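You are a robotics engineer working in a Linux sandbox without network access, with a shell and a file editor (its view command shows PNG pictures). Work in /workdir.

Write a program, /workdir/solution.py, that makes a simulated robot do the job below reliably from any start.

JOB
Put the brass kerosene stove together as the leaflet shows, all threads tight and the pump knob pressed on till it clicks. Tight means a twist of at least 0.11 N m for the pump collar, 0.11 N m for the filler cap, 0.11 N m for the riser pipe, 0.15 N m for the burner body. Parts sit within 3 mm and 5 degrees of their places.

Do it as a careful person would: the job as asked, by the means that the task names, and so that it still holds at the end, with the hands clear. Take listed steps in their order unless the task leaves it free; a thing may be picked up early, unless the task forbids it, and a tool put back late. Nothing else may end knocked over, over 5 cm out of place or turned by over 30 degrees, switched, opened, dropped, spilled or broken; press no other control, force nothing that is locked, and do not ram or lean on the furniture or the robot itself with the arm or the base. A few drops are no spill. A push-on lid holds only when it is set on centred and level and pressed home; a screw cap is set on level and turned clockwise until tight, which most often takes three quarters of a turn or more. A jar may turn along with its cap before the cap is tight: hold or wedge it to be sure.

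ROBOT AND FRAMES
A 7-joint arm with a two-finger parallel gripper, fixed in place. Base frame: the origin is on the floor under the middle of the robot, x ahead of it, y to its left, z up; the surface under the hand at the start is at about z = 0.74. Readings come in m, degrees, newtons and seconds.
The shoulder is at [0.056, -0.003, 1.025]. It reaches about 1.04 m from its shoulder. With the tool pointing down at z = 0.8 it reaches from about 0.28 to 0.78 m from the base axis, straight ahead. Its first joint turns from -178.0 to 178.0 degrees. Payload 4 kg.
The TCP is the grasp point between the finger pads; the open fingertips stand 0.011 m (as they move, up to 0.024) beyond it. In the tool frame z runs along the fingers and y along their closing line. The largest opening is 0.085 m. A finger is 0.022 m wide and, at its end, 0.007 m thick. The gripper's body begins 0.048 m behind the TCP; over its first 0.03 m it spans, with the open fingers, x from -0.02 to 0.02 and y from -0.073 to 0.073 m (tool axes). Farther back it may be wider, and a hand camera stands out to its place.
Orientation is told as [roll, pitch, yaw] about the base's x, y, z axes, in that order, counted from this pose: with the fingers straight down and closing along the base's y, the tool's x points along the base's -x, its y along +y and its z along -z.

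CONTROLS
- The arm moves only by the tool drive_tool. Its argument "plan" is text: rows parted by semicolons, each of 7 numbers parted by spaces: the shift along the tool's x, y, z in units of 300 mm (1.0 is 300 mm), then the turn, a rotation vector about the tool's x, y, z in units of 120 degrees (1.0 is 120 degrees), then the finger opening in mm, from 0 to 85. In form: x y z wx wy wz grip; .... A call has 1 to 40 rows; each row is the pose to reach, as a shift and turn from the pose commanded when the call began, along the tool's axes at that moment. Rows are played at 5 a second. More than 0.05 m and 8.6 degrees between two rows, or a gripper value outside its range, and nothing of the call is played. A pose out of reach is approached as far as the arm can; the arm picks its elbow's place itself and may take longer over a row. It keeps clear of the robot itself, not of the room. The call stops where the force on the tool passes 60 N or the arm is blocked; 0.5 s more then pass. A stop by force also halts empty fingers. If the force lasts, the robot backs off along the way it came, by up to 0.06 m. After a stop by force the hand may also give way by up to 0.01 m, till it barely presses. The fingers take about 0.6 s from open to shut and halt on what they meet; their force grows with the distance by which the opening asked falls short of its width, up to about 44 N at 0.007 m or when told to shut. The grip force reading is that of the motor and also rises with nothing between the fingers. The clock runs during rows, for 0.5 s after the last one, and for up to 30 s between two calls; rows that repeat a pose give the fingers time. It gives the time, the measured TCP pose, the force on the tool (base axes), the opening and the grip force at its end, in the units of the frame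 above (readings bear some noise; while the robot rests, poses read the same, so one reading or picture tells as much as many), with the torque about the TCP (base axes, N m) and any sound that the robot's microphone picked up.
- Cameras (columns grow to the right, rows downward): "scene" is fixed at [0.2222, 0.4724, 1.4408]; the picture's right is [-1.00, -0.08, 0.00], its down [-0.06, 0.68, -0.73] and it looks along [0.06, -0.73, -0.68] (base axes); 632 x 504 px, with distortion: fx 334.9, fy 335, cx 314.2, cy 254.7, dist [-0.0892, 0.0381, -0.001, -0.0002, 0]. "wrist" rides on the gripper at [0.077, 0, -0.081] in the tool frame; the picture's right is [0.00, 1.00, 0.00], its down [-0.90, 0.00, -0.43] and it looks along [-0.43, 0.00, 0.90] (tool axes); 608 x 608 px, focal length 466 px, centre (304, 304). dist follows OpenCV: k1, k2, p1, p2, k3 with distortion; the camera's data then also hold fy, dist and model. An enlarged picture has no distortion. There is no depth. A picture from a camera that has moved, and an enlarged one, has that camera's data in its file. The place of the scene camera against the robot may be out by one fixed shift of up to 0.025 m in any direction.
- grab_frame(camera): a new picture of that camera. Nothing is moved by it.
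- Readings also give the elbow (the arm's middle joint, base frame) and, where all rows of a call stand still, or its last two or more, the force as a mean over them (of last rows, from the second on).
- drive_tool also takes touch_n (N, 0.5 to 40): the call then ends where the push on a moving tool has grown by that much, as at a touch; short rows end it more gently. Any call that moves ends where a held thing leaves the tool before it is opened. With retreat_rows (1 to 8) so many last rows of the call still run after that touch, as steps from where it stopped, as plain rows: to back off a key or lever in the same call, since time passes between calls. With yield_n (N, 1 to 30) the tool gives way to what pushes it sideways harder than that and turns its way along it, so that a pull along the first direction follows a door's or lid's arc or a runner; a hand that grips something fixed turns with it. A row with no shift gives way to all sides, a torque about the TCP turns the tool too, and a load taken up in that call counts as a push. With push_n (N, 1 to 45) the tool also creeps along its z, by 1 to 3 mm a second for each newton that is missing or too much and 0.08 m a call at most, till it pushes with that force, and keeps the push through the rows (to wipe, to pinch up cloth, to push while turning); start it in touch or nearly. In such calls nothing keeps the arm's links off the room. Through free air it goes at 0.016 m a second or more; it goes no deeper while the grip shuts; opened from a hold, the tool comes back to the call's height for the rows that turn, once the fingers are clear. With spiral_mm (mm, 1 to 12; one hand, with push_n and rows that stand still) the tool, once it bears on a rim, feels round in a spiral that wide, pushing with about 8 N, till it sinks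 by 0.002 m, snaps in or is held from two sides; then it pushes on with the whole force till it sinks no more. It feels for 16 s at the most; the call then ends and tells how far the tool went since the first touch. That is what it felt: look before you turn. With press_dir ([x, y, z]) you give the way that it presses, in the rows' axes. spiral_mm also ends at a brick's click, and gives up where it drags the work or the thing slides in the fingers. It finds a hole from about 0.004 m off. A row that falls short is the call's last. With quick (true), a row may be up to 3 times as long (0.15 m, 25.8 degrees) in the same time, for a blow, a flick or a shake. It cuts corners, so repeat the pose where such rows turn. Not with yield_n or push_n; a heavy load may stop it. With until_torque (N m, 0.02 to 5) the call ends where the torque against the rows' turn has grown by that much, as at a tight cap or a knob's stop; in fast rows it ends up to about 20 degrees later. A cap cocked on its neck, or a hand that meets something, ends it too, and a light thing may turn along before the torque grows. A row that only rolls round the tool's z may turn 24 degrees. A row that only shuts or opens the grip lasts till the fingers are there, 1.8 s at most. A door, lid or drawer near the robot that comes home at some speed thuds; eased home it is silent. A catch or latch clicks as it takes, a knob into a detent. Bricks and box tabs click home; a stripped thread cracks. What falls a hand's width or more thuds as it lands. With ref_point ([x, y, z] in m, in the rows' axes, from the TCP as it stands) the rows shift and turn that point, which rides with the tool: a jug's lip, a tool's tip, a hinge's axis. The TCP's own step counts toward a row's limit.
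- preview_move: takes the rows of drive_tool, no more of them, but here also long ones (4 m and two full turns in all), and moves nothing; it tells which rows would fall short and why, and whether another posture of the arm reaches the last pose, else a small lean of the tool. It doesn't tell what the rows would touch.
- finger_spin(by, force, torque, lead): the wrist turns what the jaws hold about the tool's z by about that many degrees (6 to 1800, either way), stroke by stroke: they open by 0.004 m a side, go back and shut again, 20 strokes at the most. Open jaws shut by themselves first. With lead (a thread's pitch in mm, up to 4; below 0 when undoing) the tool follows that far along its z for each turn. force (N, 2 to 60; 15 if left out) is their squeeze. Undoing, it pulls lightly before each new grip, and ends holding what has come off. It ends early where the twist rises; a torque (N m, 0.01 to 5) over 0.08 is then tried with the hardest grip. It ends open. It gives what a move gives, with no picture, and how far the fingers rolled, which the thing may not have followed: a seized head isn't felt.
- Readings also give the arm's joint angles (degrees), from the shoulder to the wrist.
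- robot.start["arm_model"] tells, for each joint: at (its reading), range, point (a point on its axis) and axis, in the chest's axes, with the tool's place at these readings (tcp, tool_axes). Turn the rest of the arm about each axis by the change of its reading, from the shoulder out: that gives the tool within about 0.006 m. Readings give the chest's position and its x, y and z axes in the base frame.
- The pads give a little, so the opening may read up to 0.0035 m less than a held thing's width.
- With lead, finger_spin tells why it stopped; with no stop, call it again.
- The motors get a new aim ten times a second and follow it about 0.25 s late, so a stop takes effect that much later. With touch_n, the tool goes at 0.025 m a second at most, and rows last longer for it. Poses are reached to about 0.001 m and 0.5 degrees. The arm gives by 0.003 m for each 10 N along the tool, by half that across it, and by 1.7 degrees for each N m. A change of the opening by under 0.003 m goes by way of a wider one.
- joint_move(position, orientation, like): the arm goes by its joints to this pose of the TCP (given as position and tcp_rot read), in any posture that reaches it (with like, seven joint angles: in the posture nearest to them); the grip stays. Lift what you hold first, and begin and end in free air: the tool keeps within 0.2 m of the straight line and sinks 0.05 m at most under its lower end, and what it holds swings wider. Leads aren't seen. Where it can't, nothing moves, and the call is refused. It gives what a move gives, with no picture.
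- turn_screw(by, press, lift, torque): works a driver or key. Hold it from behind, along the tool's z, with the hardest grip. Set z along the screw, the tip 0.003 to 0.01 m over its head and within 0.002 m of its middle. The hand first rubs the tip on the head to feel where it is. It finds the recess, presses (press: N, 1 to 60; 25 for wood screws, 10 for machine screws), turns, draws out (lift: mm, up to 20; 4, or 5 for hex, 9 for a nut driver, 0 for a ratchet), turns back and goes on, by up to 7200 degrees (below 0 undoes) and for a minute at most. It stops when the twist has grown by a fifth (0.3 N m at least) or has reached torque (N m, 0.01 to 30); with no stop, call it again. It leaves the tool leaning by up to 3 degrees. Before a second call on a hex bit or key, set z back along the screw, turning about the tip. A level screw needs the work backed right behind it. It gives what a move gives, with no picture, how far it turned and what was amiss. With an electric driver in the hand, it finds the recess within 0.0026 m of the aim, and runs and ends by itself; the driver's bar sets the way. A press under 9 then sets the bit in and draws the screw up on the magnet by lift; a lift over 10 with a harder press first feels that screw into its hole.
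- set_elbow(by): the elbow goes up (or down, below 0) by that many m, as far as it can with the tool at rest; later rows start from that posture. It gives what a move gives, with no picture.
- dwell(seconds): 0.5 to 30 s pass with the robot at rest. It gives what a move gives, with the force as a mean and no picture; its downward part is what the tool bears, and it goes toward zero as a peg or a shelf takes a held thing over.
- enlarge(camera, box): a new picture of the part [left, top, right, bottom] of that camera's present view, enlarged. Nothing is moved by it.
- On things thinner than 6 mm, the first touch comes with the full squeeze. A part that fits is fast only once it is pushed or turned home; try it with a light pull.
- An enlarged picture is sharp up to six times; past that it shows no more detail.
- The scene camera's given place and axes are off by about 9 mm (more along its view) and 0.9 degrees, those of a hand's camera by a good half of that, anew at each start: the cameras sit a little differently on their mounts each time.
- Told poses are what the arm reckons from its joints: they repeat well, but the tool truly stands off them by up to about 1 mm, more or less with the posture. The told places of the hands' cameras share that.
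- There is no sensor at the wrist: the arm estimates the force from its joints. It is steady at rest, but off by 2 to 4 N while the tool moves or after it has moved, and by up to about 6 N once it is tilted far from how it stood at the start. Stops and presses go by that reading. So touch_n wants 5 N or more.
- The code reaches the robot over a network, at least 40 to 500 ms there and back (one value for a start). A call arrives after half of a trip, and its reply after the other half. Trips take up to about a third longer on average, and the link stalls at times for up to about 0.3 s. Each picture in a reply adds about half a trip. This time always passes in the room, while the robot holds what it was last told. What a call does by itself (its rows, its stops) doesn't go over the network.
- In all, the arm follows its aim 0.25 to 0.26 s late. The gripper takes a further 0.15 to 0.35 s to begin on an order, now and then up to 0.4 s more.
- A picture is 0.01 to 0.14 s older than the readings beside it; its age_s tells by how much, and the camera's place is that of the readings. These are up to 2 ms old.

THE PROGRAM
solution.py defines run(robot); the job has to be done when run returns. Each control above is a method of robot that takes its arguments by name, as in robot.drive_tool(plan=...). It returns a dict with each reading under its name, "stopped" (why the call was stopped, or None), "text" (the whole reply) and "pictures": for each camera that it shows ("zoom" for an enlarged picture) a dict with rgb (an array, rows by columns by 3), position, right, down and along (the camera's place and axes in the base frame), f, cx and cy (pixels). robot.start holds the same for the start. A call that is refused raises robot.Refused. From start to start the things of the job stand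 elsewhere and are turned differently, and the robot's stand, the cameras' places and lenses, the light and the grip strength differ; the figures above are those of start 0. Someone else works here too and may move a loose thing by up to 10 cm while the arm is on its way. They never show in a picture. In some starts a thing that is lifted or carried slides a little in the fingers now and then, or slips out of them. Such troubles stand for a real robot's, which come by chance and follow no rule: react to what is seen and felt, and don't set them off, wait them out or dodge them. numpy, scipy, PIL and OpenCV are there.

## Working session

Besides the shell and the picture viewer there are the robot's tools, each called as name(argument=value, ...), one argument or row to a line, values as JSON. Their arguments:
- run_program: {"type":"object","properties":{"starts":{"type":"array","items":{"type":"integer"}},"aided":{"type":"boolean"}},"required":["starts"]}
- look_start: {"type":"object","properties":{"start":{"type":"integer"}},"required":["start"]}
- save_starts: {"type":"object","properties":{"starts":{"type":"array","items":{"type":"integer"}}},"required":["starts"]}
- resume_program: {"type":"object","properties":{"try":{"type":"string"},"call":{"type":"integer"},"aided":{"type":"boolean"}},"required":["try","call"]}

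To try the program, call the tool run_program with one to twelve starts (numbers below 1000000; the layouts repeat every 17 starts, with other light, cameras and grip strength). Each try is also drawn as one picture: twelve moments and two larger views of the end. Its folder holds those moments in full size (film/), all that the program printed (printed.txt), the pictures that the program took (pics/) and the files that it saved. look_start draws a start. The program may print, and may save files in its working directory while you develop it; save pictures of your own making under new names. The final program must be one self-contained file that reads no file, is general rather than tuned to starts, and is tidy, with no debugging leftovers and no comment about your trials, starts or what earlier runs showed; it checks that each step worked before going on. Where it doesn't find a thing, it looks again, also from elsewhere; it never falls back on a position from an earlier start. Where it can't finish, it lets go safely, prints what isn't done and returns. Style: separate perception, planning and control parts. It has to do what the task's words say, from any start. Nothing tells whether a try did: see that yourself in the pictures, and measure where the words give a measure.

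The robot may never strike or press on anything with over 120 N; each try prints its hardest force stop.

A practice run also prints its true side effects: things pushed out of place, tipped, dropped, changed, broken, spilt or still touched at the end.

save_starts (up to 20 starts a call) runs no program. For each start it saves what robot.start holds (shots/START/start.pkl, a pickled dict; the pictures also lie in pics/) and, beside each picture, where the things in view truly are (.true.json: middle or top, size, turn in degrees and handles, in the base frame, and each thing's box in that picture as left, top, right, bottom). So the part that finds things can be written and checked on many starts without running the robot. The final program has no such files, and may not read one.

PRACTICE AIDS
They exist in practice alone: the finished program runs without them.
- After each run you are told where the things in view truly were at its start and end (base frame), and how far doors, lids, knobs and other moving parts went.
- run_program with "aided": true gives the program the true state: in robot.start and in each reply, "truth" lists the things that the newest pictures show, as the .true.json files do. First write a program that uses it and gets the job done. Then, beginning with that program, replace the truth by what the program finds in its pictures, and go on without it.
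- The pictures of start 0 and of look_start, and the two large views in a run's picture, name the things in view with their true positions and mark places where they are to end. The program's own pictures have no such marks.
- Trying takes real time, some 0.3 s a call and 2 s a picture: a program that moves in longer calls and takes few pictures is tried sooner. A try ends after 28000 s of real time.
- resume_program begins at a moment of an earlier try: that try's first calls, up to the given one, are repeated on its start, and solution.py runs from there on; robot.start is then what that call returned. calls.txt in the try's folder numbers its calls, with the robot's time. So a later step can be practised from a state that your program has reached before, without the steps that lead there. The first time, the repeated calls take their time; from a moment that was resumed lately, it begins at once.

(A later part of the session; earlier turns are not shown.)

View /workdir/view/a.png

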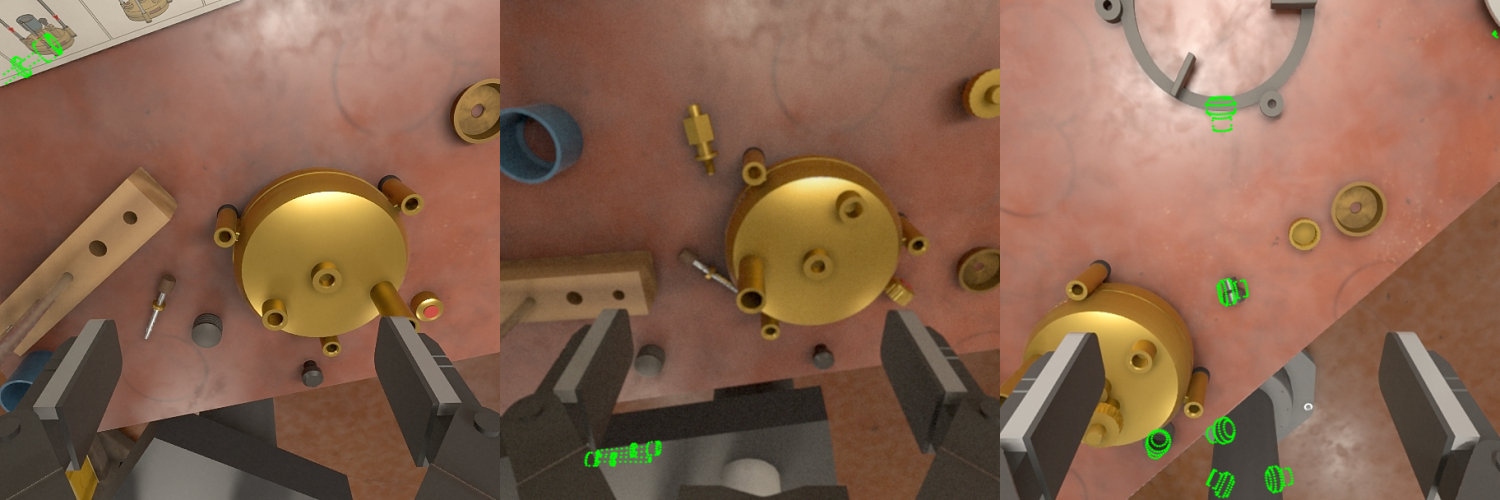

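```bash
cd /workdir && wc -l src/*.py && cat src/00_head.py src/10_shapes.py src/20_models.py
```

```text
  112 src/00_head.py
  106 src/10_shapes.py
  154 src/20_models.py
  226 src/30_percept.py
  168 src/35_search.py
   59 src/36_locate.py
  127 src/37_scene.py
  174 src/40_plan.py
  115 src/50_control.py
  284 src/60_job.py
 1525 total
"""Puts the brass kerosene stove together in the leaflet's order, guided by the wrist camera.

Lengths are in mm, angles in degrees, and poses are 4 x 4 matrices in the robot's base frame.
The parts of the file: geometry, models, perception, planning, control, and the job itself.
"""
import contextlib
import functools
import itertools
import math
import re
from dataclasses import dataclass, field

import cv2
import numpy as np
from scipy.optimize import least_squares
from scipy.spatial import KDTree
from scipy.spatial.transform import Rotation

# ---------------------------------------------------------------------------- geometry

X, Y, Z = np.eye(3)


def frame(origin=(0, 0, 0), turn=(0, 0, 0)):
    """The pose at `origin`, turned by the rotation vector `turn`."""
    pose = np.eye(4)
    pose[:3, :3] = cv2.Rodrigues(np.radians(np.asarray(turn, float)))[0]
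    pose[:3, 3] = origin
    return pose


def apply(pose, points):
    return np.asarray(points, float) @ pose[:3, :3].T + pose[:3, 3]


def inverse(pose):
    return np.linalg.inv(pose)


def origin(pose):
    return pose[:3, 3].copy()


def turn_of(pose):
    return Rotation.from_matrix(pose[:3, :3]).as_rotvec(degrees=True)


def shifted(pose, by):
    return frame(by) @ pose


def at_height(pose, z):
    return shifted(pose, (z - pose[2, 3]) * Z)


def turned(pose, pivot, turn):
    """The pose turned about a point by a rotation vector, both in the base frame."""
    return frame(pivot, turn) @ shifted(pose, -pivot)


def turns(pose, angles, pivot=(0, 0, 0)):
    """The pose turned by each angle about the vertical through a point of its own frame."""
    return [turned(pose, apply(pose, pivot), angle * Z) for angle in angles]


def tilt_of(pose):
    return angle_between(pose[:3, 2], Z)


def blend(start, end, share):
    """The pose that lies by that share of the way from one pose to another."""
    way = inverse(start) @ end
    return start @ frame(share * origin(way), share * turn_of(way))


def upright(pose, pivot=(0, 0, 0)):
    """The pose with its tilt taken out, about a point of its own frame."""
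    return turned(pose, apply(pose, pivot), tilt_of(pose) * unit(np.cross(pose[:3, 2], Z)))


def length(vectors):
    return np.linalg.norm(vectors, axis=-1)


def unit(vectors):
    return vectors / np.maximum(length(vectors), 1e-12)[..., None]


def polar(radius, angle, z=0.0):
    return np.array([radius * math.cos(math.radians(angle)), radius * math.sin(math.radians(angle)), z])


def bearing(vector):
    return math.degrees(math.atan2(vector[1], vector[0]))


def angle_between(a, b):
    return math.degrees(math.acos(np.clip(unit(a) @ unit(b), -1, 1)))


def wrap(angle):
    return (angle + 180) % 360 - 180


def hand_pose(tcp, heading, lean=0.0):
    """A tool pose: fingers down, the camera toward `heading`, the fingertips swung that way by `lean`."""
    return frame(tcp, heading * Z) @ frame(turn=-lean * Y) @ frame(turn=180 * X)


def heading_of(tool):
    return bearing(np.cross(Z, tool[:3, 1]))


def spread(start, end, step):
    """Evenly spaced points on a line, each in the middle of its stretch."""
    start, end = np.asarray(start, float), np.asarray(end, float)
    count = max(1, round(float(np.linalg.norm(end - start)) / step))
    return start + np.multiply.outer((np.arange(count) + 0.5) / count, end - start)


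def circle(radius, z, step):
    """Points on a level circle round the z axis, with their tangents."""
    angles = spread(0, 2 * math.pi, min(step / max(radius, 0.1), 0.6))
    outward = np.stack([np.cos(angles), np.sin(angles), 0 * angles], 1)
    return radius * outward + z * Z, np.cross(Z, outward)


def stacked(pairs):
    return [np.concatenate(column) for column in zip(*pairs)]


class Lathe:
    """A turned shape, given by its outline of (radius, height) corners. A rough one has no edges to go by."""

    def __init__(self, colour, *outline, pose=np.eye(4), rough=False):
        self.colour, self.outline, self.pose, self.rough = colour, np.array(outline, float), pose, rough
        runs = unit(np.diff(self.outline, axis=0))
        sharp = np.r_[True, (runs[1:] * runs[:-1]).sum(1) < 0.88, True] & (self.outline[:, 0] > 0)
        self.creases = np.unique(self.outline[sharp], axis=0)

    def edges(self, eye, step):
        """The creases and the silhouette as seen from `eye`: points and tangents."""
        found = [circle(r, z, step) for r, z in self.creases]
        for (r0, z0), (r1, z1) in itertools.pairwise(self.outline):
            if abs(z1 - z0) < step:
                continue
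            cosine = (r0 + (eye[2] - z0) * (r1 - r0) / (z1 - z0)) / max(length(eye[:2]), 1e-6)
            if abs(cosine) < 1:
                for side in (-1, 1):
                    angle = bearing(eye) + side * math.degrees(math.acos(cosine))
                    start, end = polar(r0, angle, z0), polar(r1, angle, z1)
                    points = spread(start, end, max(2 * step, abs(z1 - z0) / 16))
                    found.append((points, np.tile(unit(end - start), (len(points), 1))))
        return stacked(found)

    def hides(self, points, eye):
        """Whether the shape stands between each point and the eye."""
        start, run = self.outline[:-1], np.diff(self.outline, axis=0)
        nz, nr = (unit(run) * (-1, 1)).T
        p, d = points.T[:, :, None], (eye - points).T[:, :, None]
        rest = nr * start[:, 0] + nz * (start[:, 1] - p[2])
        a = nr ** 2 * (d[0] ** 2 + d[1] ** 2) - (nz * d[2]) ** 2 + 1e-9
        b = nr ** 2 * (p[0] * d[0] + p[1] * d[1]) + rest * nz * d[2]
        square = b * b - a * (nr ** 2 * (p[0] ** 2 + p[1] ** 2) - rest ** 2)
        pierced = (nr == 0) | (square * length(eye - points)[:, None] ** 2 > 0.05 * a * a)
        hidden = np.zeros(len(points), bool)
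        for side in (-1, 1):
            t = (side * np.sqrt(np.maximum(square, 0)) - b) / a
            hit = p + t * d
            out, up = np.hypot(hit[0], hit[1]) - start[:, 0], hit[2] - start[:, 1]
            along = up * nr - out * nz
            on_face = (np.abs(out * nr + up * nz) < 0.05) & (along >= 0) & (along <= length(run))
            between = (t * length(eye - points)[:, None] > 0.3) & (t < 1)
            hidden |= (pierced & on_face & between).any(1)
        return hidden

    def skin(self, step):
        rings = [self.outline] + [spread(a, b, step) for a, b in itertools.pairwise(self.outline)
                                  if length(b - a) > step]
        return np.concatenate([circle(r, z, step)[0] for r, z in np.concatenate(rings)])


class Block:
    """A box between two opposite corners."""

    def __init__(self, colour, corner, opposite, pose=np.eye(4)):
        self.colour, self.pose, self.rough = colour, pose, False
        self.low, self.high = np.sort(np.array([corner, opposite], float), axis=0)

    def edges(self, eye, step):
        corners = np.array(list(itertools.product(*zip(self.low, self.high))))
        lines = [(spread(a, b, step), unit(b - a)) for a, b in itertools.combinations(corners, 2)
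                 if np.count_nonzero(a - b) == 1]
        return stacked((points, np.tile(along, (len(points), 1))) for points, along in lines)

    def hides(self, points, eye):
        ray = eye - points + 1e-9
        first, second = (self.low + 0.1 - points) / ray, (self.high - 0.1 - points) / ray
        return np.minimum(first, second).max(1).clip(0) < np.maximum(first, second).min(1).clip(None, 1)

    def skin(self, step):
        axes = [np.linspace(a, b, math.ceil((b - a) / step) + 1) for a, b in zip(self.low, self.high)]
        points = np.stack(np.meshgrid(*axes), -1).reshape(-1, 3)
        return points[((points == self.low) | (points == self.high)).any(1)]

    def distance(self, points):
        """How far the points are from the box; below zero inside it."""
        out = np.maximum(self.low - points, points - self.high)
        return length(out.clip(0)) + out.max(-1).clip(None, 0)


def hidden_by(shapes, pose, points, eye):
    hidden = np.zeros(len(points), bool)
    for shape in shapes:
        back = inverse(pose @ shape.pose)
        hidden |= shape.hides(apply(back, points), apply(back, eye))
    return hidden


# ---------------------------------------------------------------------------- models

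TABLE = 740.0
LEG_SITES = [polar(94, angle) for angle in (0, 120, -120)]
PUMP_SITE, FILLER_SITE = polar(58, 60), polar(58, -60)
PITCH, THREAD_DEPTH = 1.5, 4.5


@dataclass(eq=False)
class Thing:
    """A rigid thing. Standing upright, its own frame has z up and its origin under its middle."""
    name: str
    shapes: list
    period: float = 0        # the turn about z after which it looks the same; 0 for a round thing
    probes: tuple = None     # points on it and beside it, where its outline from above won't do
    pose: np.ndarray = None  # None while it isn't known where it is

    def __post_init__(self):
        self.radius, self.height = length(self.skin()[:, :2]).max(), self.skin()[:, 2].max()
        self.extent = math.hypot(self.radius, self.height / 2)

    @functools.cache
    def skin(self, step=3.0):
        return np.concatenate([apply(shape.pose, shape.skin(step)) for shape in self.shapes])

    def middle(self, pose=None):
        return apply(self.pose if pose is None else pose, self.height / 2 * Z)

    def points(self, step=20.0):
        return apply(self.pose, self.skin(step))

    def rests(self):
        """The poses in which it can rest on the table, upright first."""
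        skin, rests = self.skin(), [frame(TABLE * Z)]
        if not self.period:
            centre = skin[:, 2].mean() * Z
            tipped = [frame(turn=tilt * Y) @ frame(-centre) for tilt in range(55, 182)]
            heights = [-apply(pose, skin)[:, 2].min() for pose in tipped]
            rests += [shifted(tipped[i], (TABLE + heights[i]) * Z) for i in range(1, len(tipped) - 1)
                      if heights[i - 1] > heights[i] <= heights[i + 1]]
        return rests


@dataclass(eq=False, kw_only=True)
class Part(Thing):
    seat: np.ndarray         # where its foot belongs, in the tank's frame
    entry: float             # how far above its seat it first meets its counterpart
    grip: np.ndarray         # the middle of where the pads hold it, in its own frame
    width: float             # its width there
    depth: float             # how far below the grip the fingertips may reach
    on_rod: bool = False     # whether that is the pump rod, which may lean
    twist: float = 0         # the torque that its thread gets, N m
    peg: tuple = None        # where its foot stands in the peg block
    clicks: bool = False

    @property
    def large(self):
        return self.extent > 42

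    @property
    def slim(self):
        return self.height > 8 * self.radius


def make_tank():
    def tube(site, outer, bore, foot, top):
        return Lathe("brass", (outer, foot), (outer, top), (bore + 1.5, top), (bore, top - 1.5), (bore, foot),
                     (0, foot), pose=frame(site))

    body = Lathe("brass", (0, 4), (80, 4), (80, 30), (82.3, 34), (80, 35), (80, 52), (74, 64), (0, 73))
    return Thing("tank", [body, tube(0 * Z, 12.5, 6.8, 72, 82), tube(PUMP_SITE, 11.5, 8.4, 67, 125),
                          tube(FILLER_SITE, 11.5, 7, 67, 86), *(tube(site, 9.5, 5.3, 8, 60) for site in LEG_SITES)],
                 period=360)


def make_peg_block():
    return Thing("peg block", [Block("wood", (-115, -25, 0), (115, 25, 48))], period=180)


def make_leaflet():
    slope = frame((0, -76, 0), 60 * X)

    def border(out):
        corners = [(-210 - out, 120, 0), (-210 - out, -out, 0), (210 + out, -out, 0), (210 + out, 120, 0)]
        return apply(slope, np.concatenate([spread(a, b, 20) for a, b in itertools.pairwise(corners)]))

    return Thing("leaflet", [Block("paper", (-210, 0, -0.3), (210, 305, 0), slope)], 360, (border(-14), border(14)))


def make_parts():
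    """The stove's parts in the leaflet's order."""
    cap = (11.8, 10.5), (11.8, 1.5), (13.3, 0), (15.2, 0), (15, 16)
    filler = [Lathe("brass", (0, 10.5), *cap, (8, 18.7)), Lathe("red", (8, 19.5), (0, 19.5))]
    riser = [Lathe("brass", (7, 32), (7, 44.5), (12, 44.5), (12, 47.5), (5, 47.5), (5, 61), (4, 63), (0, 63)),
             Lathe("brass", (6, 10), (12, 10), (12, 32), (7, 32), rough=True),
             Lathe("brass", (0, 0), (4.8, 0), (6, 1.2), (6, 10))]
    rod = [Lathe("steel", (3, 14), (3, 86.5), (2.55, 88), (0, 88)),
           Lathe("brass", (3, 35), (7.8, 35), (7.8, 38), (3, 38)),
           Lathe("leather", (0, 0), (6.6, 0), (8.1, 1), (8.1, 14), (3, 14))]
    collar = Lathe("brass", (3.5, 12.5), (5.4, 10.5), *cap, (5.4, 16), (3.5, 14), (3.5, 12.5))
    cup = Lathe("brass", (5.4, 1), (6.4, 0), (24, 0), (27, 15), (23.5, 15), (20.5, 3), (6.2, 3), (5.4, 2), (5.4, 1))
    burner = Lathe("brass", (0, 13), (5.3, 13), (5.3, 1.2), (6.5, 0), (9, 0), (9, 15.5), (16.5, 22), (18.7, 22),
                   (18.7, 34), (7.5, 34), (7.5, 40), (6.1, 43), (0, 43))
    thimble = Lathe("steel", (0, 12), (8, 12), (8, 1.5), (9.5, 0), (11.85, 0), (11.85, 13.5), (9, 16), (0, 16))
    flame_cap = Lathe("dark", (0, 18), (12.7, 18), (12.7, 1.5), (14.2, 0), (17, 0), (17, 20), (12, 22.3), (7, 23),
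                      (0, 23))
    shield = Lathe("blue", (27.5, 0), (30.5, 0), (30.5, 50), (27.5, 50), (27.5, 8), (23.3, 8), (23.3, 5),
                   (27.5, 5), (27.5, 0))
    knob = Lathe("dark", (0, 10), (3.2, 10), (3.2, 1.5), (4.7, 0), (8.5, 0), (8.5, 11), (13, 15.5), (13, 23),
                 (9, 27), (0, 27))
    leg = Lathe("steel", (0, 0), (4, 0), (5, 1.5), (5, 165), (3.25, 165), (3.25, 172), (1.25, 178), (0, 178))
    ring = [Lathe("dark", (74, 0), (86, 0), (86, 4), (74, 4), (74, 0)),
            *(Lathe("dark", (4, 2), (6, 0), (11, 0), (11, 12), (4, 12), (4, 2), pose=frame(s)) for s in LEG_SITES),
            *(Block("dark", (-86, -2.5, 4), (-46, 2.5, 20), frame(turn=angle * Z)) for angle in (0, 120, -120))]
    return [
        Part("filler cap", filler, seat=FILLER_SITE + 76 * Z, entry=10, grip=9 * Z, width=30, depth=6, twist=0.22),
        Part("riser pipe", riser, seat=72 * Z, entry=10, grip=38 * Z, width=24.5, depth=18, twist=0.22,
             peg=(-90, 0, 38)),
        Part("pump rod", rod, seat=PUMP_SITE + 69 * Z, entry=56, grip=78 * Z, width=6, depth=10, peg=(-45, 0, 6)),
        Part("pump collar", [collar], seat=PUMP_SITE + 115 * Z, entry=42, grip=9 * Z, width=30, depth=6,
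             on_rod=True, twist=0.22),
        Part("spirit cup", [cup], seat=119.5 * Z, entry=15.5, grip=13 * Z, width=54, depth=10),
        Part("burner body", [burner], seat=122.5 * Z, entry=12.5, grip=28 * Z, width=37.5, depth=9, twist=0.28),
        Part("burner thimble", [thimble], seat=156.5 * Z, entry=9, grip=9 * Z, width=24, depth=6.5),
        Part("flame cap", [flame_cap], seat=156.5 * Z, entry=16, grip=13 * Z, width=34, depth=9),
        Part("wind shield", [shield], seat=129.5 * Z, entry=51, grip=40 * Z, width=61, depth=12),
        Part("pump knob", [knob], seat=PUMP_SITE + 147 * Z, entry=10, grip=19 * Z, width=26, depth=9,
             on_rod=True, clicks=True),
        *(Part("stove leg", [leg], seat=site + 22 * Z, entry=38, grip=154 * Z, width=10, depth=11, peg=(45 * i, 0, 6))
          for i, site in enumerate(LEG_SITES)),
        Part("pan ring", ring, 120, seat=187 * Z, entry=13, grip=np.array([-58, 0, 13]), width=5, depth=8),
    ]


def fingertip(opening):
    """How far the fingertips stand beyond the TCP."""
    return np.interp(opening, (5, 30, 55, 70, 85), (24.1, 23.3, 19.7, 16.0, 10.7))


def finger_blocks(opening):
    half, tip = opening / 2, fingertip(opening)
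    return [Block("dark", (-11, side * half, tip - top), (11, side * (half + thick), tip - bottom))
            for side in (-1, 1) for thick, bottom, top in ((8, 0, 16), (15, 16, 50))]


def hand_blocks(opening):
    """The fingers, their linkage, the gripper's body and the cameras, in the tool's frame."""
    wide = max(opening / 2 + 31, 62)
    boxes = (((-20, -wide, -100), (20, wide, fingertip(opening) - 45)), ((-40, -40, -320), (40, 40, -100)),
             ((-53, -17, -125), (-30, 17, -80)), ((62, -20, -120), (97, 20, -80)),
             ((38, -20, -145), (70, 20, -105)), ((0, -45, -170), (75, 45, -145)))
    return finger_blocks(opening) + [Block("dark", *box) for box in boxes]
```

```bash
cd /workdir && cat src/30_percept.py src/35_search.py
```

```text
# ---------------------------------------------------------------------------- perception

def ramp(values, zero, one):
    return np.clip((values - zero) / (one - zero), 0, 1)


def sample(image, pixels, outside=0.0):
    """Reads the image at an array of (column, row) places, between pixels too."""
    grid = pixels.astype(np.float32).reshape(len(pixels), -1, 2)
    values = cv2.remap(image, grid, None, cv2.INTER_LINEAR, borderValue=(outside,) * 4)
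    return values.reshape(pixels.shape[:-1] + image.shape[2:])


class View:
    """A picture of the wrist camera. `mount` is the camera's true pose against its told one, shared by all views."""

    def __init__(self, picture, mount, tool, opening):
        self.rgb = np.asarray(picture["rgb"])
        self.log = np.log(self.rgb.astype(np.float32) + 8)
        self.focal = picture["f"]
        self.centre = np.array([picture["cx"], picture["cy"]]) - 0.5
        self.told = frame(1000 * np.array(picture["position"]))
        axes = np.transpose([picture["right"], picture["down"], picture["along"]])
        self.told[:3, :3] = Rotation.from_matrix(axes).as_matrix()
        self.mount, self.tool, self.opening = mount, tool, opening
        self.cache = {}

    @property
    def pose(self):
        return self.told @ self.mount

    def project(self, points):
        local = apply(inverse(self.pose), points)
        return self.focal * local[..., :2] / local[..., 2:].clip(1) + self.centre

    def pixel_size(self, point):
        return max(apply(inverse(self.pose), point)[2], 50) / self.focal

    def shows(self, points):
        """Whether the points are in the picture and not behind the fingers."""
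        pixels = self.project(points)
        inside = ((pixels > 3) & (pixels < np.array(self.rgb.shape[1::-1]) - 4)).all(1)
        inside[inside] = ~hidden_by(finger_blocks(self.opening + 3), self.tool, points[inside], origin(self.pose))
        return inside

    def smooth(self, blur):
        if ("smooth", blur) not in self.cache:
            self.cache["smooth", blur] = cv2.GaussianBlur(self.log, (0, 0), blur)
        return self.cache["smooth", blur]

    def edge_field(self, blur):
        """Per pixel: cosine and sine of twice the edge normal's angle, scaled by how clear the edge is."""
        if ("edges", blur) not in self.cache:
            gx, gy = (cv2.Sobel(self.smooth(blur), -1, dx, 1 - dx) for dx in (1, 0))
            xx, yy, xy = (gx * gx).sum(2), (gy * gy).sum(2), (gx * gy).sum(2)
            floor = 6 * np.median(xx + yy) + (0.25 / blur) ** 2
            self.cache["edges", blur] = np.dstack([xx - yy, 2 * xy]) / (xx + yy + floor)[..., None]
        return self.cache["edges", blur]

    def likeness(self, colour):
        """How much each pixel looks like that material, from 0 to 1; not a number on the fingers."""
        if colour not in self.cache:
            red, green, blue = np.moveaxis(self.smooth(1), 2, 0)
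            self.cache[colour] = COLOURS[colour](red - green, green - blue, np.exp(green)).astype(np.float32)
            for pad in finger_blocks(self.opening):
                outline = cv2.convexHull(self.project(apply(self.tool, pad.skin(50))).astype(np.int32))
                cv2.fillConvexPoly(self.cache[colour], outline, math.nan)
        return self.cache[colour]


def greyness(warm, yellow):
    return ramp(np.hypot(warm - 0.04, 0.7 * (yellow - 0.08)), 0.26, 0.12)


COLOURS = {
    "red": lambda warm, yellow, light: ramp(warm - 1.3 * yellow.clip(None, 0.3), 0.0, 0.1),
    "brass": lambda warm, yellow, light: np.maximum(ramp(yellow - 1.6 * warm.clip(0.12), 0.0, 0.15),
                                                    ramp(light, 230, 250)),
    "wood": lambda warm, yellow, light: ramp(np.hypot(warm - 0.28, 0.7 * (yellow - 0.42)), 0.17, 0.09),
    "leather": lambda warm, yellow, light: ramp(warm, 0.0, 0.1),
    "dark": lambda warm, yellow, light: greyness(warm, yellow),
    "steel": lambda warm, yellow, light: greyness(warm, yellow) * ramp(light, 55, 100),
    "paper": lambda warm, yellow, light: ramp(warm - yellow, 0.03, -0.03) * ramp(light, 70, 120),
    "blue": lambda warm, yellow, light: ramp(warm + yellow, -0.1, -0.4),
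}


def in_sight(points, thing, pose, view, others):
    """Which of the points on the thing are hidden neither by itself nor by the others."""
    seen = view.shows(points)
    eye = origin(view.pose)
    seen[seen] = ~hidden_by(thing.shapes, pose, points[seen], eye)
    for other in others:
        if other is not thing:
            to_middle = other.middle() - eye
            near = seen & (length(np.cross(unit(points - eye), to_middle)) < other.extent)
            if near.any():
                seen[near] = ~hidden_by(other.shapes, other.pose, points[near], eye)
    return seen


def visible_edges(thing, pose, view, others=(), spacing=5.0):
    """The thing's edge points and tangents, in its own frame, that the view would show at that pose."""
    step = spacing * view.pixel_size(thing.middle(pose))
    found = []
    for shape in thing.shapes:
        if not shape.rough:
            points, tangents = shape.edges(origin(inverse(pose @ shape.pose) @ view.pose), step)
            found.append((apply(shape.pose, points), tangents @ shape.pose[:3, :3].T))
    points, tangents = stacked(found)
    seen = in_sight(apply(pose, points), thing, pose, view, others)
    return points[seen], tangents[seen]


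def edge_pixels(view, pose, points, tangents):
    """Where edge points fall in the picture, and the edges' normals there."""
    pixels = view.project(apply(pose, points))
    along = unit(view.project(apply(pose, points + 0.1 * tangents)) - pixels)
    return pixels, along[:, ::-1] * (1, -1)


def edge_match(thing, pose, view, others=(), shifts=np.zeros((1, 3)), grain=0.3):
    """For each shift of the pose: the summed agreement of the model's edges with the picture; and their number."""
    blur = max(1, round(0.7 * grain / view.pixel_size(thing.middle(pose))))
    points, tangents = visible_edges(thing, pose, view, others, 2 + 2 * blur)
    if len(points) == 0:
        return np.zeros(len(shifts)), 0
    nx, ny = edge_pixels(view, pose, points, tangents)[1].T
    found = sample(view.edge_field(blur), view.project(apply(pose, points) + shifts[:, None]))
    return found[..., 0] @ (nx * nx - ny * ny) + found[..., 1] @ (2 * nx * ny), len(points)


def support(thing, pose, views, others=(), shifts=np.zeros((1, 3)), grain=0.3):
    """How well the pictures bear out the model at each shift of the pose, from 0 to 1."""
    sums, counts = zip(*(edge_match(thing, pose, view, others, shifts, grain) for view in views))
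    return sum(sums) / (sum(counts) + 10)


def evidence(thing, pose, views, others=()):
    """Tells two poses of one thing apart: the more edges are borne out and the fewer are missing, the better."""
    return sum(agreed[0] - 0.2 * count for agreed, count in (edge_match(thing, pose, view, others) for view in views))


def merit(thing, pose, views, others=()):
    """The edges' support, cut down where one of the thing's colours is missing."""
    found = {}
    for view in views:
        for shape in thing.shapes:
            points = apply(pose @ shape.pose, shape.skin(max(2.5, thing.radius / 10)))
            points = points[in_sight(points, thing, pose, view, others)]
            if len(points):
                found.setdefault(shape.colour, []).extend(sample(view.likeness(shape.colour), view.project(points)))
    shares = [np.nansum(values) / (np.isfinite(values).sum() + 1) for values in found.values() if len(values) > 8]
    return support(thing, pose, views, others)[0] * ramp(min(shares, default=0), 0.05, 0.3)


def ranked(thing, poses, views, reach, grain, others=(), axes=(X, Y), handicaps=0):
    """The poses, the best supported first, each shifted to its best place within `reach` along the axes."""
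    limits = np.broadcast_to(np.round(np.divide(reach, grain)), len(axes))
    steps = np.array(list(itertools.product(*(np.arange(-limit, limit + 1) for limit in limits))))
    shifts = grain * steps[length(steps / (limits + 0.5)) <= 1] @ axes
    scores = np.array([support(thing, pose, views, others, shifts, grain) for pose in poses])
    return [shifted(poses[i], shifts[scores[i].argmax()]) for i in np.argsort(handicaps - scores.max(1))]


def best_shift(*arguments, **options):
    return ranked(*arguments, **options)[0]


def edge_offsets(view, pixels, normals, reach):
    """Along each normal: the way to the likeliest edge within `reach` pixels, and how clear that edge is."""
    steps = np.arange(-math.ceil(2 * reach) - 3, math.ceil(2 * reach) + 4) / 2
    line = sample(view.smooth(1), pixels[:, None] + normals[:, None] * steps[:, None], np.nan)
    slope = np.nan_to_num(length(line[:, 4:] - line[:, :-4]))
    before, here, after, steps = slope[:, :-2], slope[:, 1:-1], slope[:, 2:], steps[3:-3]
    merit = ((here > before) & (here >= after)) * np.sqrt(here) * np.exp(-(steps / reach) ** 2)
    best = np.arange(len(pixels)), merit.argmax(1)
    bend = np.minimum(before[best] - 2 * here[best] + after[best], -1e-9)
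    offsets = steps[best[1]] + (0.25 * (before[best] - after[best]) / bend).clip(-0.5, 0.5)
    field_there = sample(view.edge_field(1), pixels + normals * offsets[:, None])
    nx, ny = normals.T
    clear = field_there[:, 0] * (nx * nx - ny * ny) + field_there[:, 1] * 2 * nx * ny
    return offsets, ramp(clear, 0.15, 0.7) * (merit[best] > 0)


def twist_columns(points, pulls, about):
    """How a shift and a turn in the frame `about` move each point along its pull."""
    axes = about[:3, :3]
    return np.hstack([pulls @ axes, np.radians(np.cross(points - origin(about), pulls) @ axes)])


def refine(thing, pose, views, play, others=(), reach=1.5, pivot=None, mount_play=(0,) * 6):
    """Fits the model's edges to those in the pictures and returns the better pose.

    `play` tells how far the pose may be off: three shifts and three turns in the frame `pivot`
    (the thing's own by default). With `mount_play` the camera's mount is corrected as well.
    """
    play = np.array([*play, *mount_play], float)
    pivot = np.eye(4) if pivot is None else inverse(pose) @ pivot
    total = np.zeros(12)
    for turn, part in enumerate((1, 1, 0.7, 0.5, 0.4, 0.3, 0.2, 0.2, 0.2)):
        if turn in (0, 4):
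            edges = [visible_edges(thing, pose, view, others) for view in views]
        normal, right = np.eye(12), -total
        for view, (points, tangents) in zip(views, edges):
            if len(points) == 0:
                continue
            world = apply(pose, points)
            span = max(1.5, part * reach / view.pixel_size(world.mean(0)))
            pixels, normals = edge_pixels(view, pose, points, tangents)
            offsets, weights = edge_offsets(view, pixels, normals, span)
            weights = weights / (1 + (3 * offsets / span) ** 2) / (2 * span) ** 2
            local = apply(inverse(view.pose), world)
            pulls = np.column_stack([normals, -(normals * local[:, :2]).sum(1) / local[:, 2]])
            pulls = pulls * view.focal / local[:, 2:] @ view.pose[:3, :3].T
            rows = np.hstack([twist_columns(world, pulls, pose @ pivot),
                              -twist_columns(world, pulls, view.pose)]) * play
            normal, right = normal + rows.T * weights @ rows, right + rows.T * weights @ offsets
        step = np.linalg.solve(normal, right)
        total += step
        step *= play
        pose = pose @ pivot @ frame(step[:3], step[3:6]) @ inverse(pivot)
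        views[0].mount[:] = views[0].mount @ frame(step[6:9], step[9:])
    return pose


class ColourMap:
    """What several pictures say together about the materials in the room above a part of the table."""
    CELL, STOREY = 4.0, 10.0

    def __init__(self, views, centre, reach):
        steps = np.arange(-reach, reach + 1, self.CELL)
        self.places = np.dstack([*np.meshgrid(centre[0] + steps, centre[1] + steps), np.zeros((len(steps),) * 2)])
        self.views, self.layers = views, {}

    def layer(self, colour, storey):
        if (colour, storey) not in self.layers:
            points = self.places + (TABLE + storey * self.STOREY) * Z
            seen = np.array([sample(view.likeness(colour), view.project(points), np.nan) for view in self.views])
            self.layers[colour, storey] = np.nansum(seen, 0) / (np.isfinite(seen).sum(0) + 0.1).astype(np.float32)
        return self.layers[colour, storey]

    def share(self, colour, probes):
        """For each place: the share of the probe points that have that colour, were the thing there."""
        total = 0
        for x, y, z in probes:
            layer = self.layer(colour, round((z - TABLE) / self.STOREY))
            move = np.float32([[1, 0, -x / self.CELL], [0, 1, -y / self.CELL]])
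            total = total + cv2.warpAffine(layer, move, layer.shape, flags=cv2.INTER_NEAREST)
        return total / len(probes)

    def spots(self, thing, rest, angles, count, taken=(), fallen=False):
        """The likeliest poses: where the thing's colour lies in its shape, and another (the table's red) round it."""
        on, beside = probes_of(thing, rest)
        colour, headings = thing.shapes[0].colour, [frame(turn=angle * Z) for angle in angles]

        def set_off(probes):
            return (1 - self.share(colour, probes)) ** 2 if fallen else self.share("red", probes)

        scores = np.array([self.share(colour, apply(turn, on)) * set_off(apply(turn, beside)) for turn in headings])
        best = scores.max(0)
        for other in taken:
            cells = (apply(other.pose, other.skin())[:, :2] - self.places[0, 0, :2]) / self.CELL
            cv2.fillConvexPoly(best, cv2.convexHull(cells.round().astype(np.int32)), 0)
        for _ in range(count):
            cell = np.unravel_index(best.argmax(), best.shape)
            if best[cell] < 0.08:
                return
            yield shifted(headings[scores[:, cell[0], cell[1]].argmax()] @ rest, self.places[cell])
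            cv2.circle(best, cell[::-1], 6, 0, -1)

    def matches(self, thing, rest, others, fallen=False):
        """Fits the thing's model at its likeliest spots: the merit and the pose for each."""
        turnable, coarse = has_heading(thing, rest), max(1.0, thing.radius / 100)
        angles = range(0, 360 if fallen else thing.period or 360, 5) if turnable else [0]
        taken = () if fallen and thing.large else others
        for pose in self.spots(thing, rest, angles, 4 if thing.period else 10, taken, fallen):
            views = showing(self.views, thing, pose)
            if views:
                poses = turns(pose, likely_turns(thing) if turnable else [0], thing.height / 2 * Z)
                if fallen and thing.large and not thing.period:
                    poses += [end_for_end(thing, pose) for pose in poses]
                    pose = best_shift(thing, poses, views, (6, 24), 1.4, others, pose[:3, 1:3].T)
                else:
                    pose = best_shift(thing, poses, views, 8 * coarse, 1.4 * coarse, others)
                pose = polish(thing, pose, views, others, 2 * coarse, fallen and len(views) > 1)
                yield merit(thing, pose, views, others), pose


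def showing(views, thing, pose):
    return [view for view in views if view.shows(apply(pose, thing.skin(20))).mean() > 0.3]


def end_for_end(thing, pose):
    return pose @ frame(thing.height * Z, 180 * X)


def polish(thing, pose, views, others, reach, free=False):
    """Refines the pose, on the level or else in every way."""
    if not free:
        play = 3, 3, 0, 0, 0, 2 * has_heading(thing, pose)
        return refine(thing, pose, views, play, others, reach, frame(thing.middle(pose)))
    for _ in range(2):
        play = 2, 2, 2, 6, 6, 2 * bool(thing.period)
        pose = refine(thing, pose, views, play, others, reach, pose @ frame(thing.height / 2 * Z))
    return pose


def propped(part):
    """Poses of a large part that leans on something, or lies on top of it."""
    flat = part.rests()[0 if part.period else 1]
    poses = [flat @ frame(turn=roll * Z) for roll in range(0, part.period or 1, 30)]
    poses = [turned(pose, part.middle(pose), slope * Y) for pose in poses for slope in (9, 18, 27, 38)]
    poses = [shifted(pose, (TABLE - apply(pose, part.skin())[:, 2].min()) * Z) for pose in poses]
    return poses + [shifted(flat, height * Z) for height in (48, 70)]


def perched(part, perch, views, others):
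    """Fits the part round a spot on top of another thing, where colours may not tell: merits and poses."""
    poses = []
    for rest in part.rests():
        angles = likely_turns(part, unknown=True) if has_heading(part, rest) else [0]
        poses += turns(shifted(rest, perch - TABLE * Z), angles, part.height / 2 * Z)
    views = showing(views, part, poses[0])
    if len(views) > 1:
        for pose in ranked(part, poses, views, (30, 30, 5), 2.5, axes=(X, Y, Z))[:3]:
            pose = polish(part, pose, views, others, 3, free=True)
            yield merit(part, pose, views, others), pose


def swayed(part, pose, angle):
    middle = part.height / 2 * Z
    return [pose @ frame(middle, (x, y, 0)) @ frame(-middle) for x in (-angle, 0, angle) for y in (-angle, 0, angle)]


def fit_freely(part, guess, views, others):
    """The pose of a part that is near the guess. A small part may lie any way up, a large one end for end."""
    if part.large:
        poses = swayed(part, guess, 4) + swayed(part, end_for_end(part, guess), 4)
    else:
        poses = [frame(part.middle(guess), heading * Z) @ frame(turn=tilt * Y) @ frame(-part.height / 2 * Z)
                 for tilt in range(0, 181, 15) for heading in spread(0, 360, 15 / (polar(1, tilt)[1] + 0.01))]
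    fits = []
    for pose in [guess, *ranked(part, poses, views, (10, 10, 14), 2, others, guess[:3, :3].T)[:8]]:
        for way_round in (pose, end_for_end(part, pose)):
            near = best_shift(part, swayed(part, way_round, 1.5) if part.large else [way_round], views,
                              (2, 2, 5), 0.8, others, pose[:3, :3].T)
            fits.append(polish(part, near, views, others, 0.8 if part.large else 1.5, free=True))
    return max(fits, key=lambda fit: evidence(part, fit, views, others))


def coincides(part, pose, points):
    """Whether the part's upper side would lie in a surface that is known already."""
    skin = apply(pose, part.skin())
    top = skin[~hidden_by(part.shapes, pose, skin + 0.1 * Z, part.middle(pose) + 100 * Z)]
    return (KDTree(points).query(top)[0] < 3).mean() > 0.5


def has_heading(thing, pose):
    """Whether a turn about the vertical changes the thing's looks."""
    return bool(thing.period) or 4 < tilt_of(pose) < 174


def likely_turns(thing, unknown=False):
    """By how much its heading may be off, if that is unknown or else taken from its patch of colour."""
    if unknown or thing.extent < 40 or thing.name == "tank":
        return np.arange(0, 360, 300 / max(thing.extent, 25))
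    return range(-5, 6)


def probes_of(thing, pose, count=32):
    """Points on the top of the thing's main material, and points just beside the thing, as seen from above."""
    if thing.probes:
        return [apply(pose, points) for points in thing.probes]
    whole = apply(pose, thing.skin())
    main = apply(pose, Thing("main", [s for s in thing.shapes if s.colour == thing.shapes[0].colour]).skin())
    corner = whole[:, :2].min(0) - 20

    def disc(cells):
        return cv2.getStructuringElement(cv2.MORPH_ELLIPSE, (2 * cells + 1,) * 2)

    def grown(skin, cells):
        top = np.zeros((np.ptp(whole[:, :2], axis=0) / 2).astype(int) + 21, np.float32)
        np.maximum.at(top, tuple(((skin[:, :2] - corner) / 2).round().astype(int).T), skin[:, 2])
        return cv2.dilate(top, disc(cells))

    def chosen(heights):
        cells = np.argwhere(heights > 0)
        cells = cells[(np.arange(count) * 0.618 % 1 * len(cells)).astype(int)]
        return np.column_stack([cells * 2 + corner, heights[tuple(cells.T)]])

    return chosen(cv2.erode(grown(main, 2), disc(2))), chosen(grown(whole, 6) * (grown(whole, 4) == 0))
```

```bash
cd /workdir && cat src/36_locate.py src/37_scene.py
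```

```text
def sight_tank(tank, guess, view, angles):
    """The tank's pose as one view has it, while the camera's mount is still unknown: support and pose."""
    body = Thing("body", tank.shapes[:1])
    pose = best_shift(body, [shifted(guess, z * Z) for z in range(-20, 21, 5)], [view], 24, 2)
    pose = best_shift(tank, turns(pose, angles), [view], 4, 2)
    for reach in (4, 2):
        pose = refine(tank, pose, [view], (5, 5, 8, 0.5, 0.5, 3), reach=reach)
    return support(tank, pose, [view])[0], pose


def calibrate(tank, sightings):
    """Sets the camera's mount so that all the (view, pose) sightings agree; returns the tank's pose."""
    views, marks = [view for view, _ in sightings], tank.skin(30)
    seen = [view.project(apply(pose, marks)) for view, pose in sightings]
    first = sightings[0][1]

    def settle(x):
        views[0].mount[:] = frame(x[:3], x[3:6] / 10)
        return frame((first[0, 3] + x[6], first[1, 3] + x[7], TABLE), (bearing(first[:3, 0]) + x[8]) * Z)

    def misses(x):
        world = apply(settle(x), marks)
        return np.concatenate([x, *((view.project(world) - at).ravel() for view, at in zip(views, seen))])

    pose = settle(least_squares(misses, np.zeros(9), loss="soft_l1").x)
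    for reach in (2, 1):
        pose = refine(tank, pose, views, (5, 5, 0, 0, 0, 2), reach=reach, mount_play=(4, 4, 4, 0.5, 0.5, 0.5))
    return pose


def doubt(pose, expected):
    """How much more support it takes to believe that a held part has tipped from the expected pose to that one."""
    return 0.04 * math.sqrt(min(angle_between(pose[:3, 2], expected[:3, 2]), 9))


def fit_in_hand(part, view, slides, tilts):
    """The pose of a held part that may have slid down, and tipped about the closing line, by so much."""
    def best(poses, reach):
        return best_shift(part, poses, [view], reach, 0.4, (), plane, [doubt(pose, part.pose) for pose in poses])

    plane, sways = view.tool[:3, :2].T, part.large
    grip = apply(part.pose, part.grip)
    tipped = [turned(part.pose, grip, tilt * plane[1]) for tilt in tilts]
    pose = best([shifted(pose, -slide * Z) for pose in tipped for slide in slides], (6, 3))
    grip = apply(pose, part.grip)
    if sways:
        angles = itertools.product((-0.6, 0, 0.6), np.arange(-4, 4.1, 0.5))
        pose = best([turned(pose, grip, by @ plane) for by in angles], 0.4)
    play = (1, 1, 1, sways, sways or len(tilts) > 1, bool(part.period))
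    return refine(part, pose, [view], play, reach=0.6, pivot=shifted(view.tool, grip - origin(view.tool)))


def fit_within_play(part, seat, views, others):
    """The pose of a part on that seat: a slim one may lean in its socket, another may sit a little aside."""
    if not part.slim:
        return best_shift(part, turns(seat, (0, -0.6, 0.6) if part.period else [0]), views, 2, 0.2, others)
    tip = Thing("tip", [Lathe("steel", *part.shapes[0].outline.clip((0, 0.9 * part.height)))])
    aside = origin(best_shift(tip, [seat], views, 5, 0.2, others)) - origin(seat)
    return turned(seat, origin(seat), np.degrees(np.cross(Z, aside) / part.height))
class Scene:
    """Where the things are, kept up to date from pictures."""
    CERTAIN, FOUND, MADE_OUT = 0.62, 0.45, 0.35

    def __init__(self):
        self.tank, self.block, self.leaflet, self.parts = make_tank(), make_peg_block(), make_leaflet(), make_parts()
        self.rod = next(part for part in self.parts if part.name == "pump rod")
        self.pegged = [part for part in self.parts if part.peg]
        self.mounted = []
        self.places = []

    def known(self, *without):
        return [thing for thing in (self.tank, self.block, self.leaflet, *self.parts)
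                if thing.pose is not None and thing not in without]

    def loose(self):
        """The things that lie on the table by themselves, the largest first."""
        parts = [part for part in self.parts if part not in self.pegged + self.mounted]
        return [self.leaflet, self.block, *sorted(parts, key=lambda part: -part.radius)]

    def riders(self, thing):
        return {self.tank: self.mounted, self.block: self.pegged}.get(thing, [])

    def obstacles(self, *without):
        return np.concatenate([thing.points(8 if thing.period else 4) for thing in self.known(*without)])

    def seat(self, part):
        return self.tank.pose @ frame(part.seat)

    def put(self, thing, pose):
        """Notes a thing's pose; what stands on it goes along."""
        for part in self.riders(thing):
            part.pose = pose @ (frame(part.peg) if thing is self.block else inverse(thing.pose) @ part.pose)
        thing.pose = pose

    def find_tank(self, views):
        """Finds the tank in the survey's pictures, and with it the camera's mount; tells whether it did."""
        for guess in ColourMap(views, (450, 50), 650).spots(self.tank, frame(TABLE * Z), [0], 3):
            near = [view for view in views if view.shows(apply(guess, self.tank.skin(20))).mean() > 0.5]
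            sightings = [sight_tank(self.tank, guess, view, range(0, 360, 3)) for view in near]
            if sightings:
                guess = at_height(max(sightings, key=lambda sighting: sighting[0])[1], TABLE)
                if self.calibrate(guess, near):
                    return True
        return False

    def calibrate(self, guess, views):
        sightings = [(view, *sight_tank(self.tank, guess, view, [0])) for view in views]
        good = [(view, pose) for view, score, pose in sightings if score > 0.55]
        if good:
            self.put(self.tank, calibrate(self.tank, good))
        return len(good)

    def find(self, thing, colours):
        """Looks for the thing, standing on the table, all over the colour map; tells whether it was found."""
        matches = colours.matches(thing, frame(TABLE * Z), self.known(thing, *self.riders(thing)))
        score, pose = max(matches, key=lambda match: match[0], default=(0, None))
        if score < self.FOUND:
            return False
        if thing is self.block:
            pose = max(turns(pose, (0, 180)), key=lambda block: sum(
                support(part, block @ frame(part.peg), colours.views, grain=1.5)[0] for part in self.pegged))
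        self.put(thing, pose)
        self.places.append(origin(pose))
        return True

    def perches(self):
        """Spots on top of the stove and the peg block."""
        stove = np.concatenate([thing.points() for thing in (self.tank, *self.mounted)]) - origin(self.tank.pose)
        spots = [polar(45, angle, 67) for angle in range(0, 360, 60)] + [stove[length(stove[:, :2]) < 20, 2].max() * Z]
        pegs = [] if self.block.pose is None else apply(self.block.pose, spread((-112, 0, 48), (112, 0, 48), 45))
        return [*apply(self.tank.pose, spots), *pegs]

    def suspects(self, part, colours):
        """Poses in which the part may have come to rest after a fall, the likeliest first."""
        others = self.known(part)
        rests = part.rests() + (propped(part) if part.large else [])
        matches = [match for rest in rests for match in colours.matches(part, rest, others, fallen=True)]
        if part.extent < 50:
            matches += [match for perch in self.perches() for match in perched(part, perch, colours.views, others)]
        poses, surfaces = [], self.obstacles(part)
        for score, pose in sorted(matches, key=lambda match: -match[0]):
            apart = all(length(part.middle(pose) - part.middle(other)) > 15 for other in poses)
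            if score > 0.2 and apart and not coincides(part, pose, surfaces):
                poses.append(pose)
        return poses

    def make_out(self, part, guess, views):
        """Tells from close views whether the part is about there, and notes how it lies."""
        pose = fit_freely(part, guess, views, self.known(part))
        if merit(part, pose, views, self.known(part)) < self.MADE_OUT or coincides(part, pose, self.obstacles(part)):
            return False
        part.pose = pose
        return True

    def track(self, thing, views):
        """Corrects the place of a thing that is at rest; tells whether it is still about there."""
        others, turnable = self.known(thing), has_heading(thing, thing.pose)
        pose = best_shift(thing, turns(thing.pose, (0, -1.5, 1.5) if turnable else [0]), views, 6, 0.7, others)
        pose = polish(thing, pose, views, others, 1.0)
        there = merit(thing, pose, views, others) > self.FOUND
        if there:
            self.put(thing, pose)
        return there

    def track_held(self, part, view):
        """Corrects the pose of the part between the fingers; tells whether it was made out."""
        pose = fit_in_hand(part, view, range(-2, 11), [0])
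        if support(part, pose, [view]) < self.CERTAIN:
            far = fit_in_hand(part, view, range(-10, 29, 2), range(-24, 25, 3))
            if support(part, far, [view]) > support(part, pose, [view]) + 0.02 + doubt(far, part.pose):
                pose = far
        there = support(part, pose, [view])[0] > self.MADE_OUT
        if there:
            part.pose = pose
        return there

    def track_seated(self, part, views):
        """Tells whether the part is seen on its seat rather than above it, and notes how it stands there."""
        others = self.known(part)
        rises = np.arange(0, 17, 4) * (3 if part.slim else 1)
        poses = [fit_within_play(part, shifted(self.seat(part), rise * Z), views, others) for rise in rises]
        scores = [support(part, pose, views, others)[0] for pose in poses]
        there = scores[0] > max(self.MADE_OUT, max(scores) - 0.06)
        if there:
            part.pose = poses[0]
        return there
```

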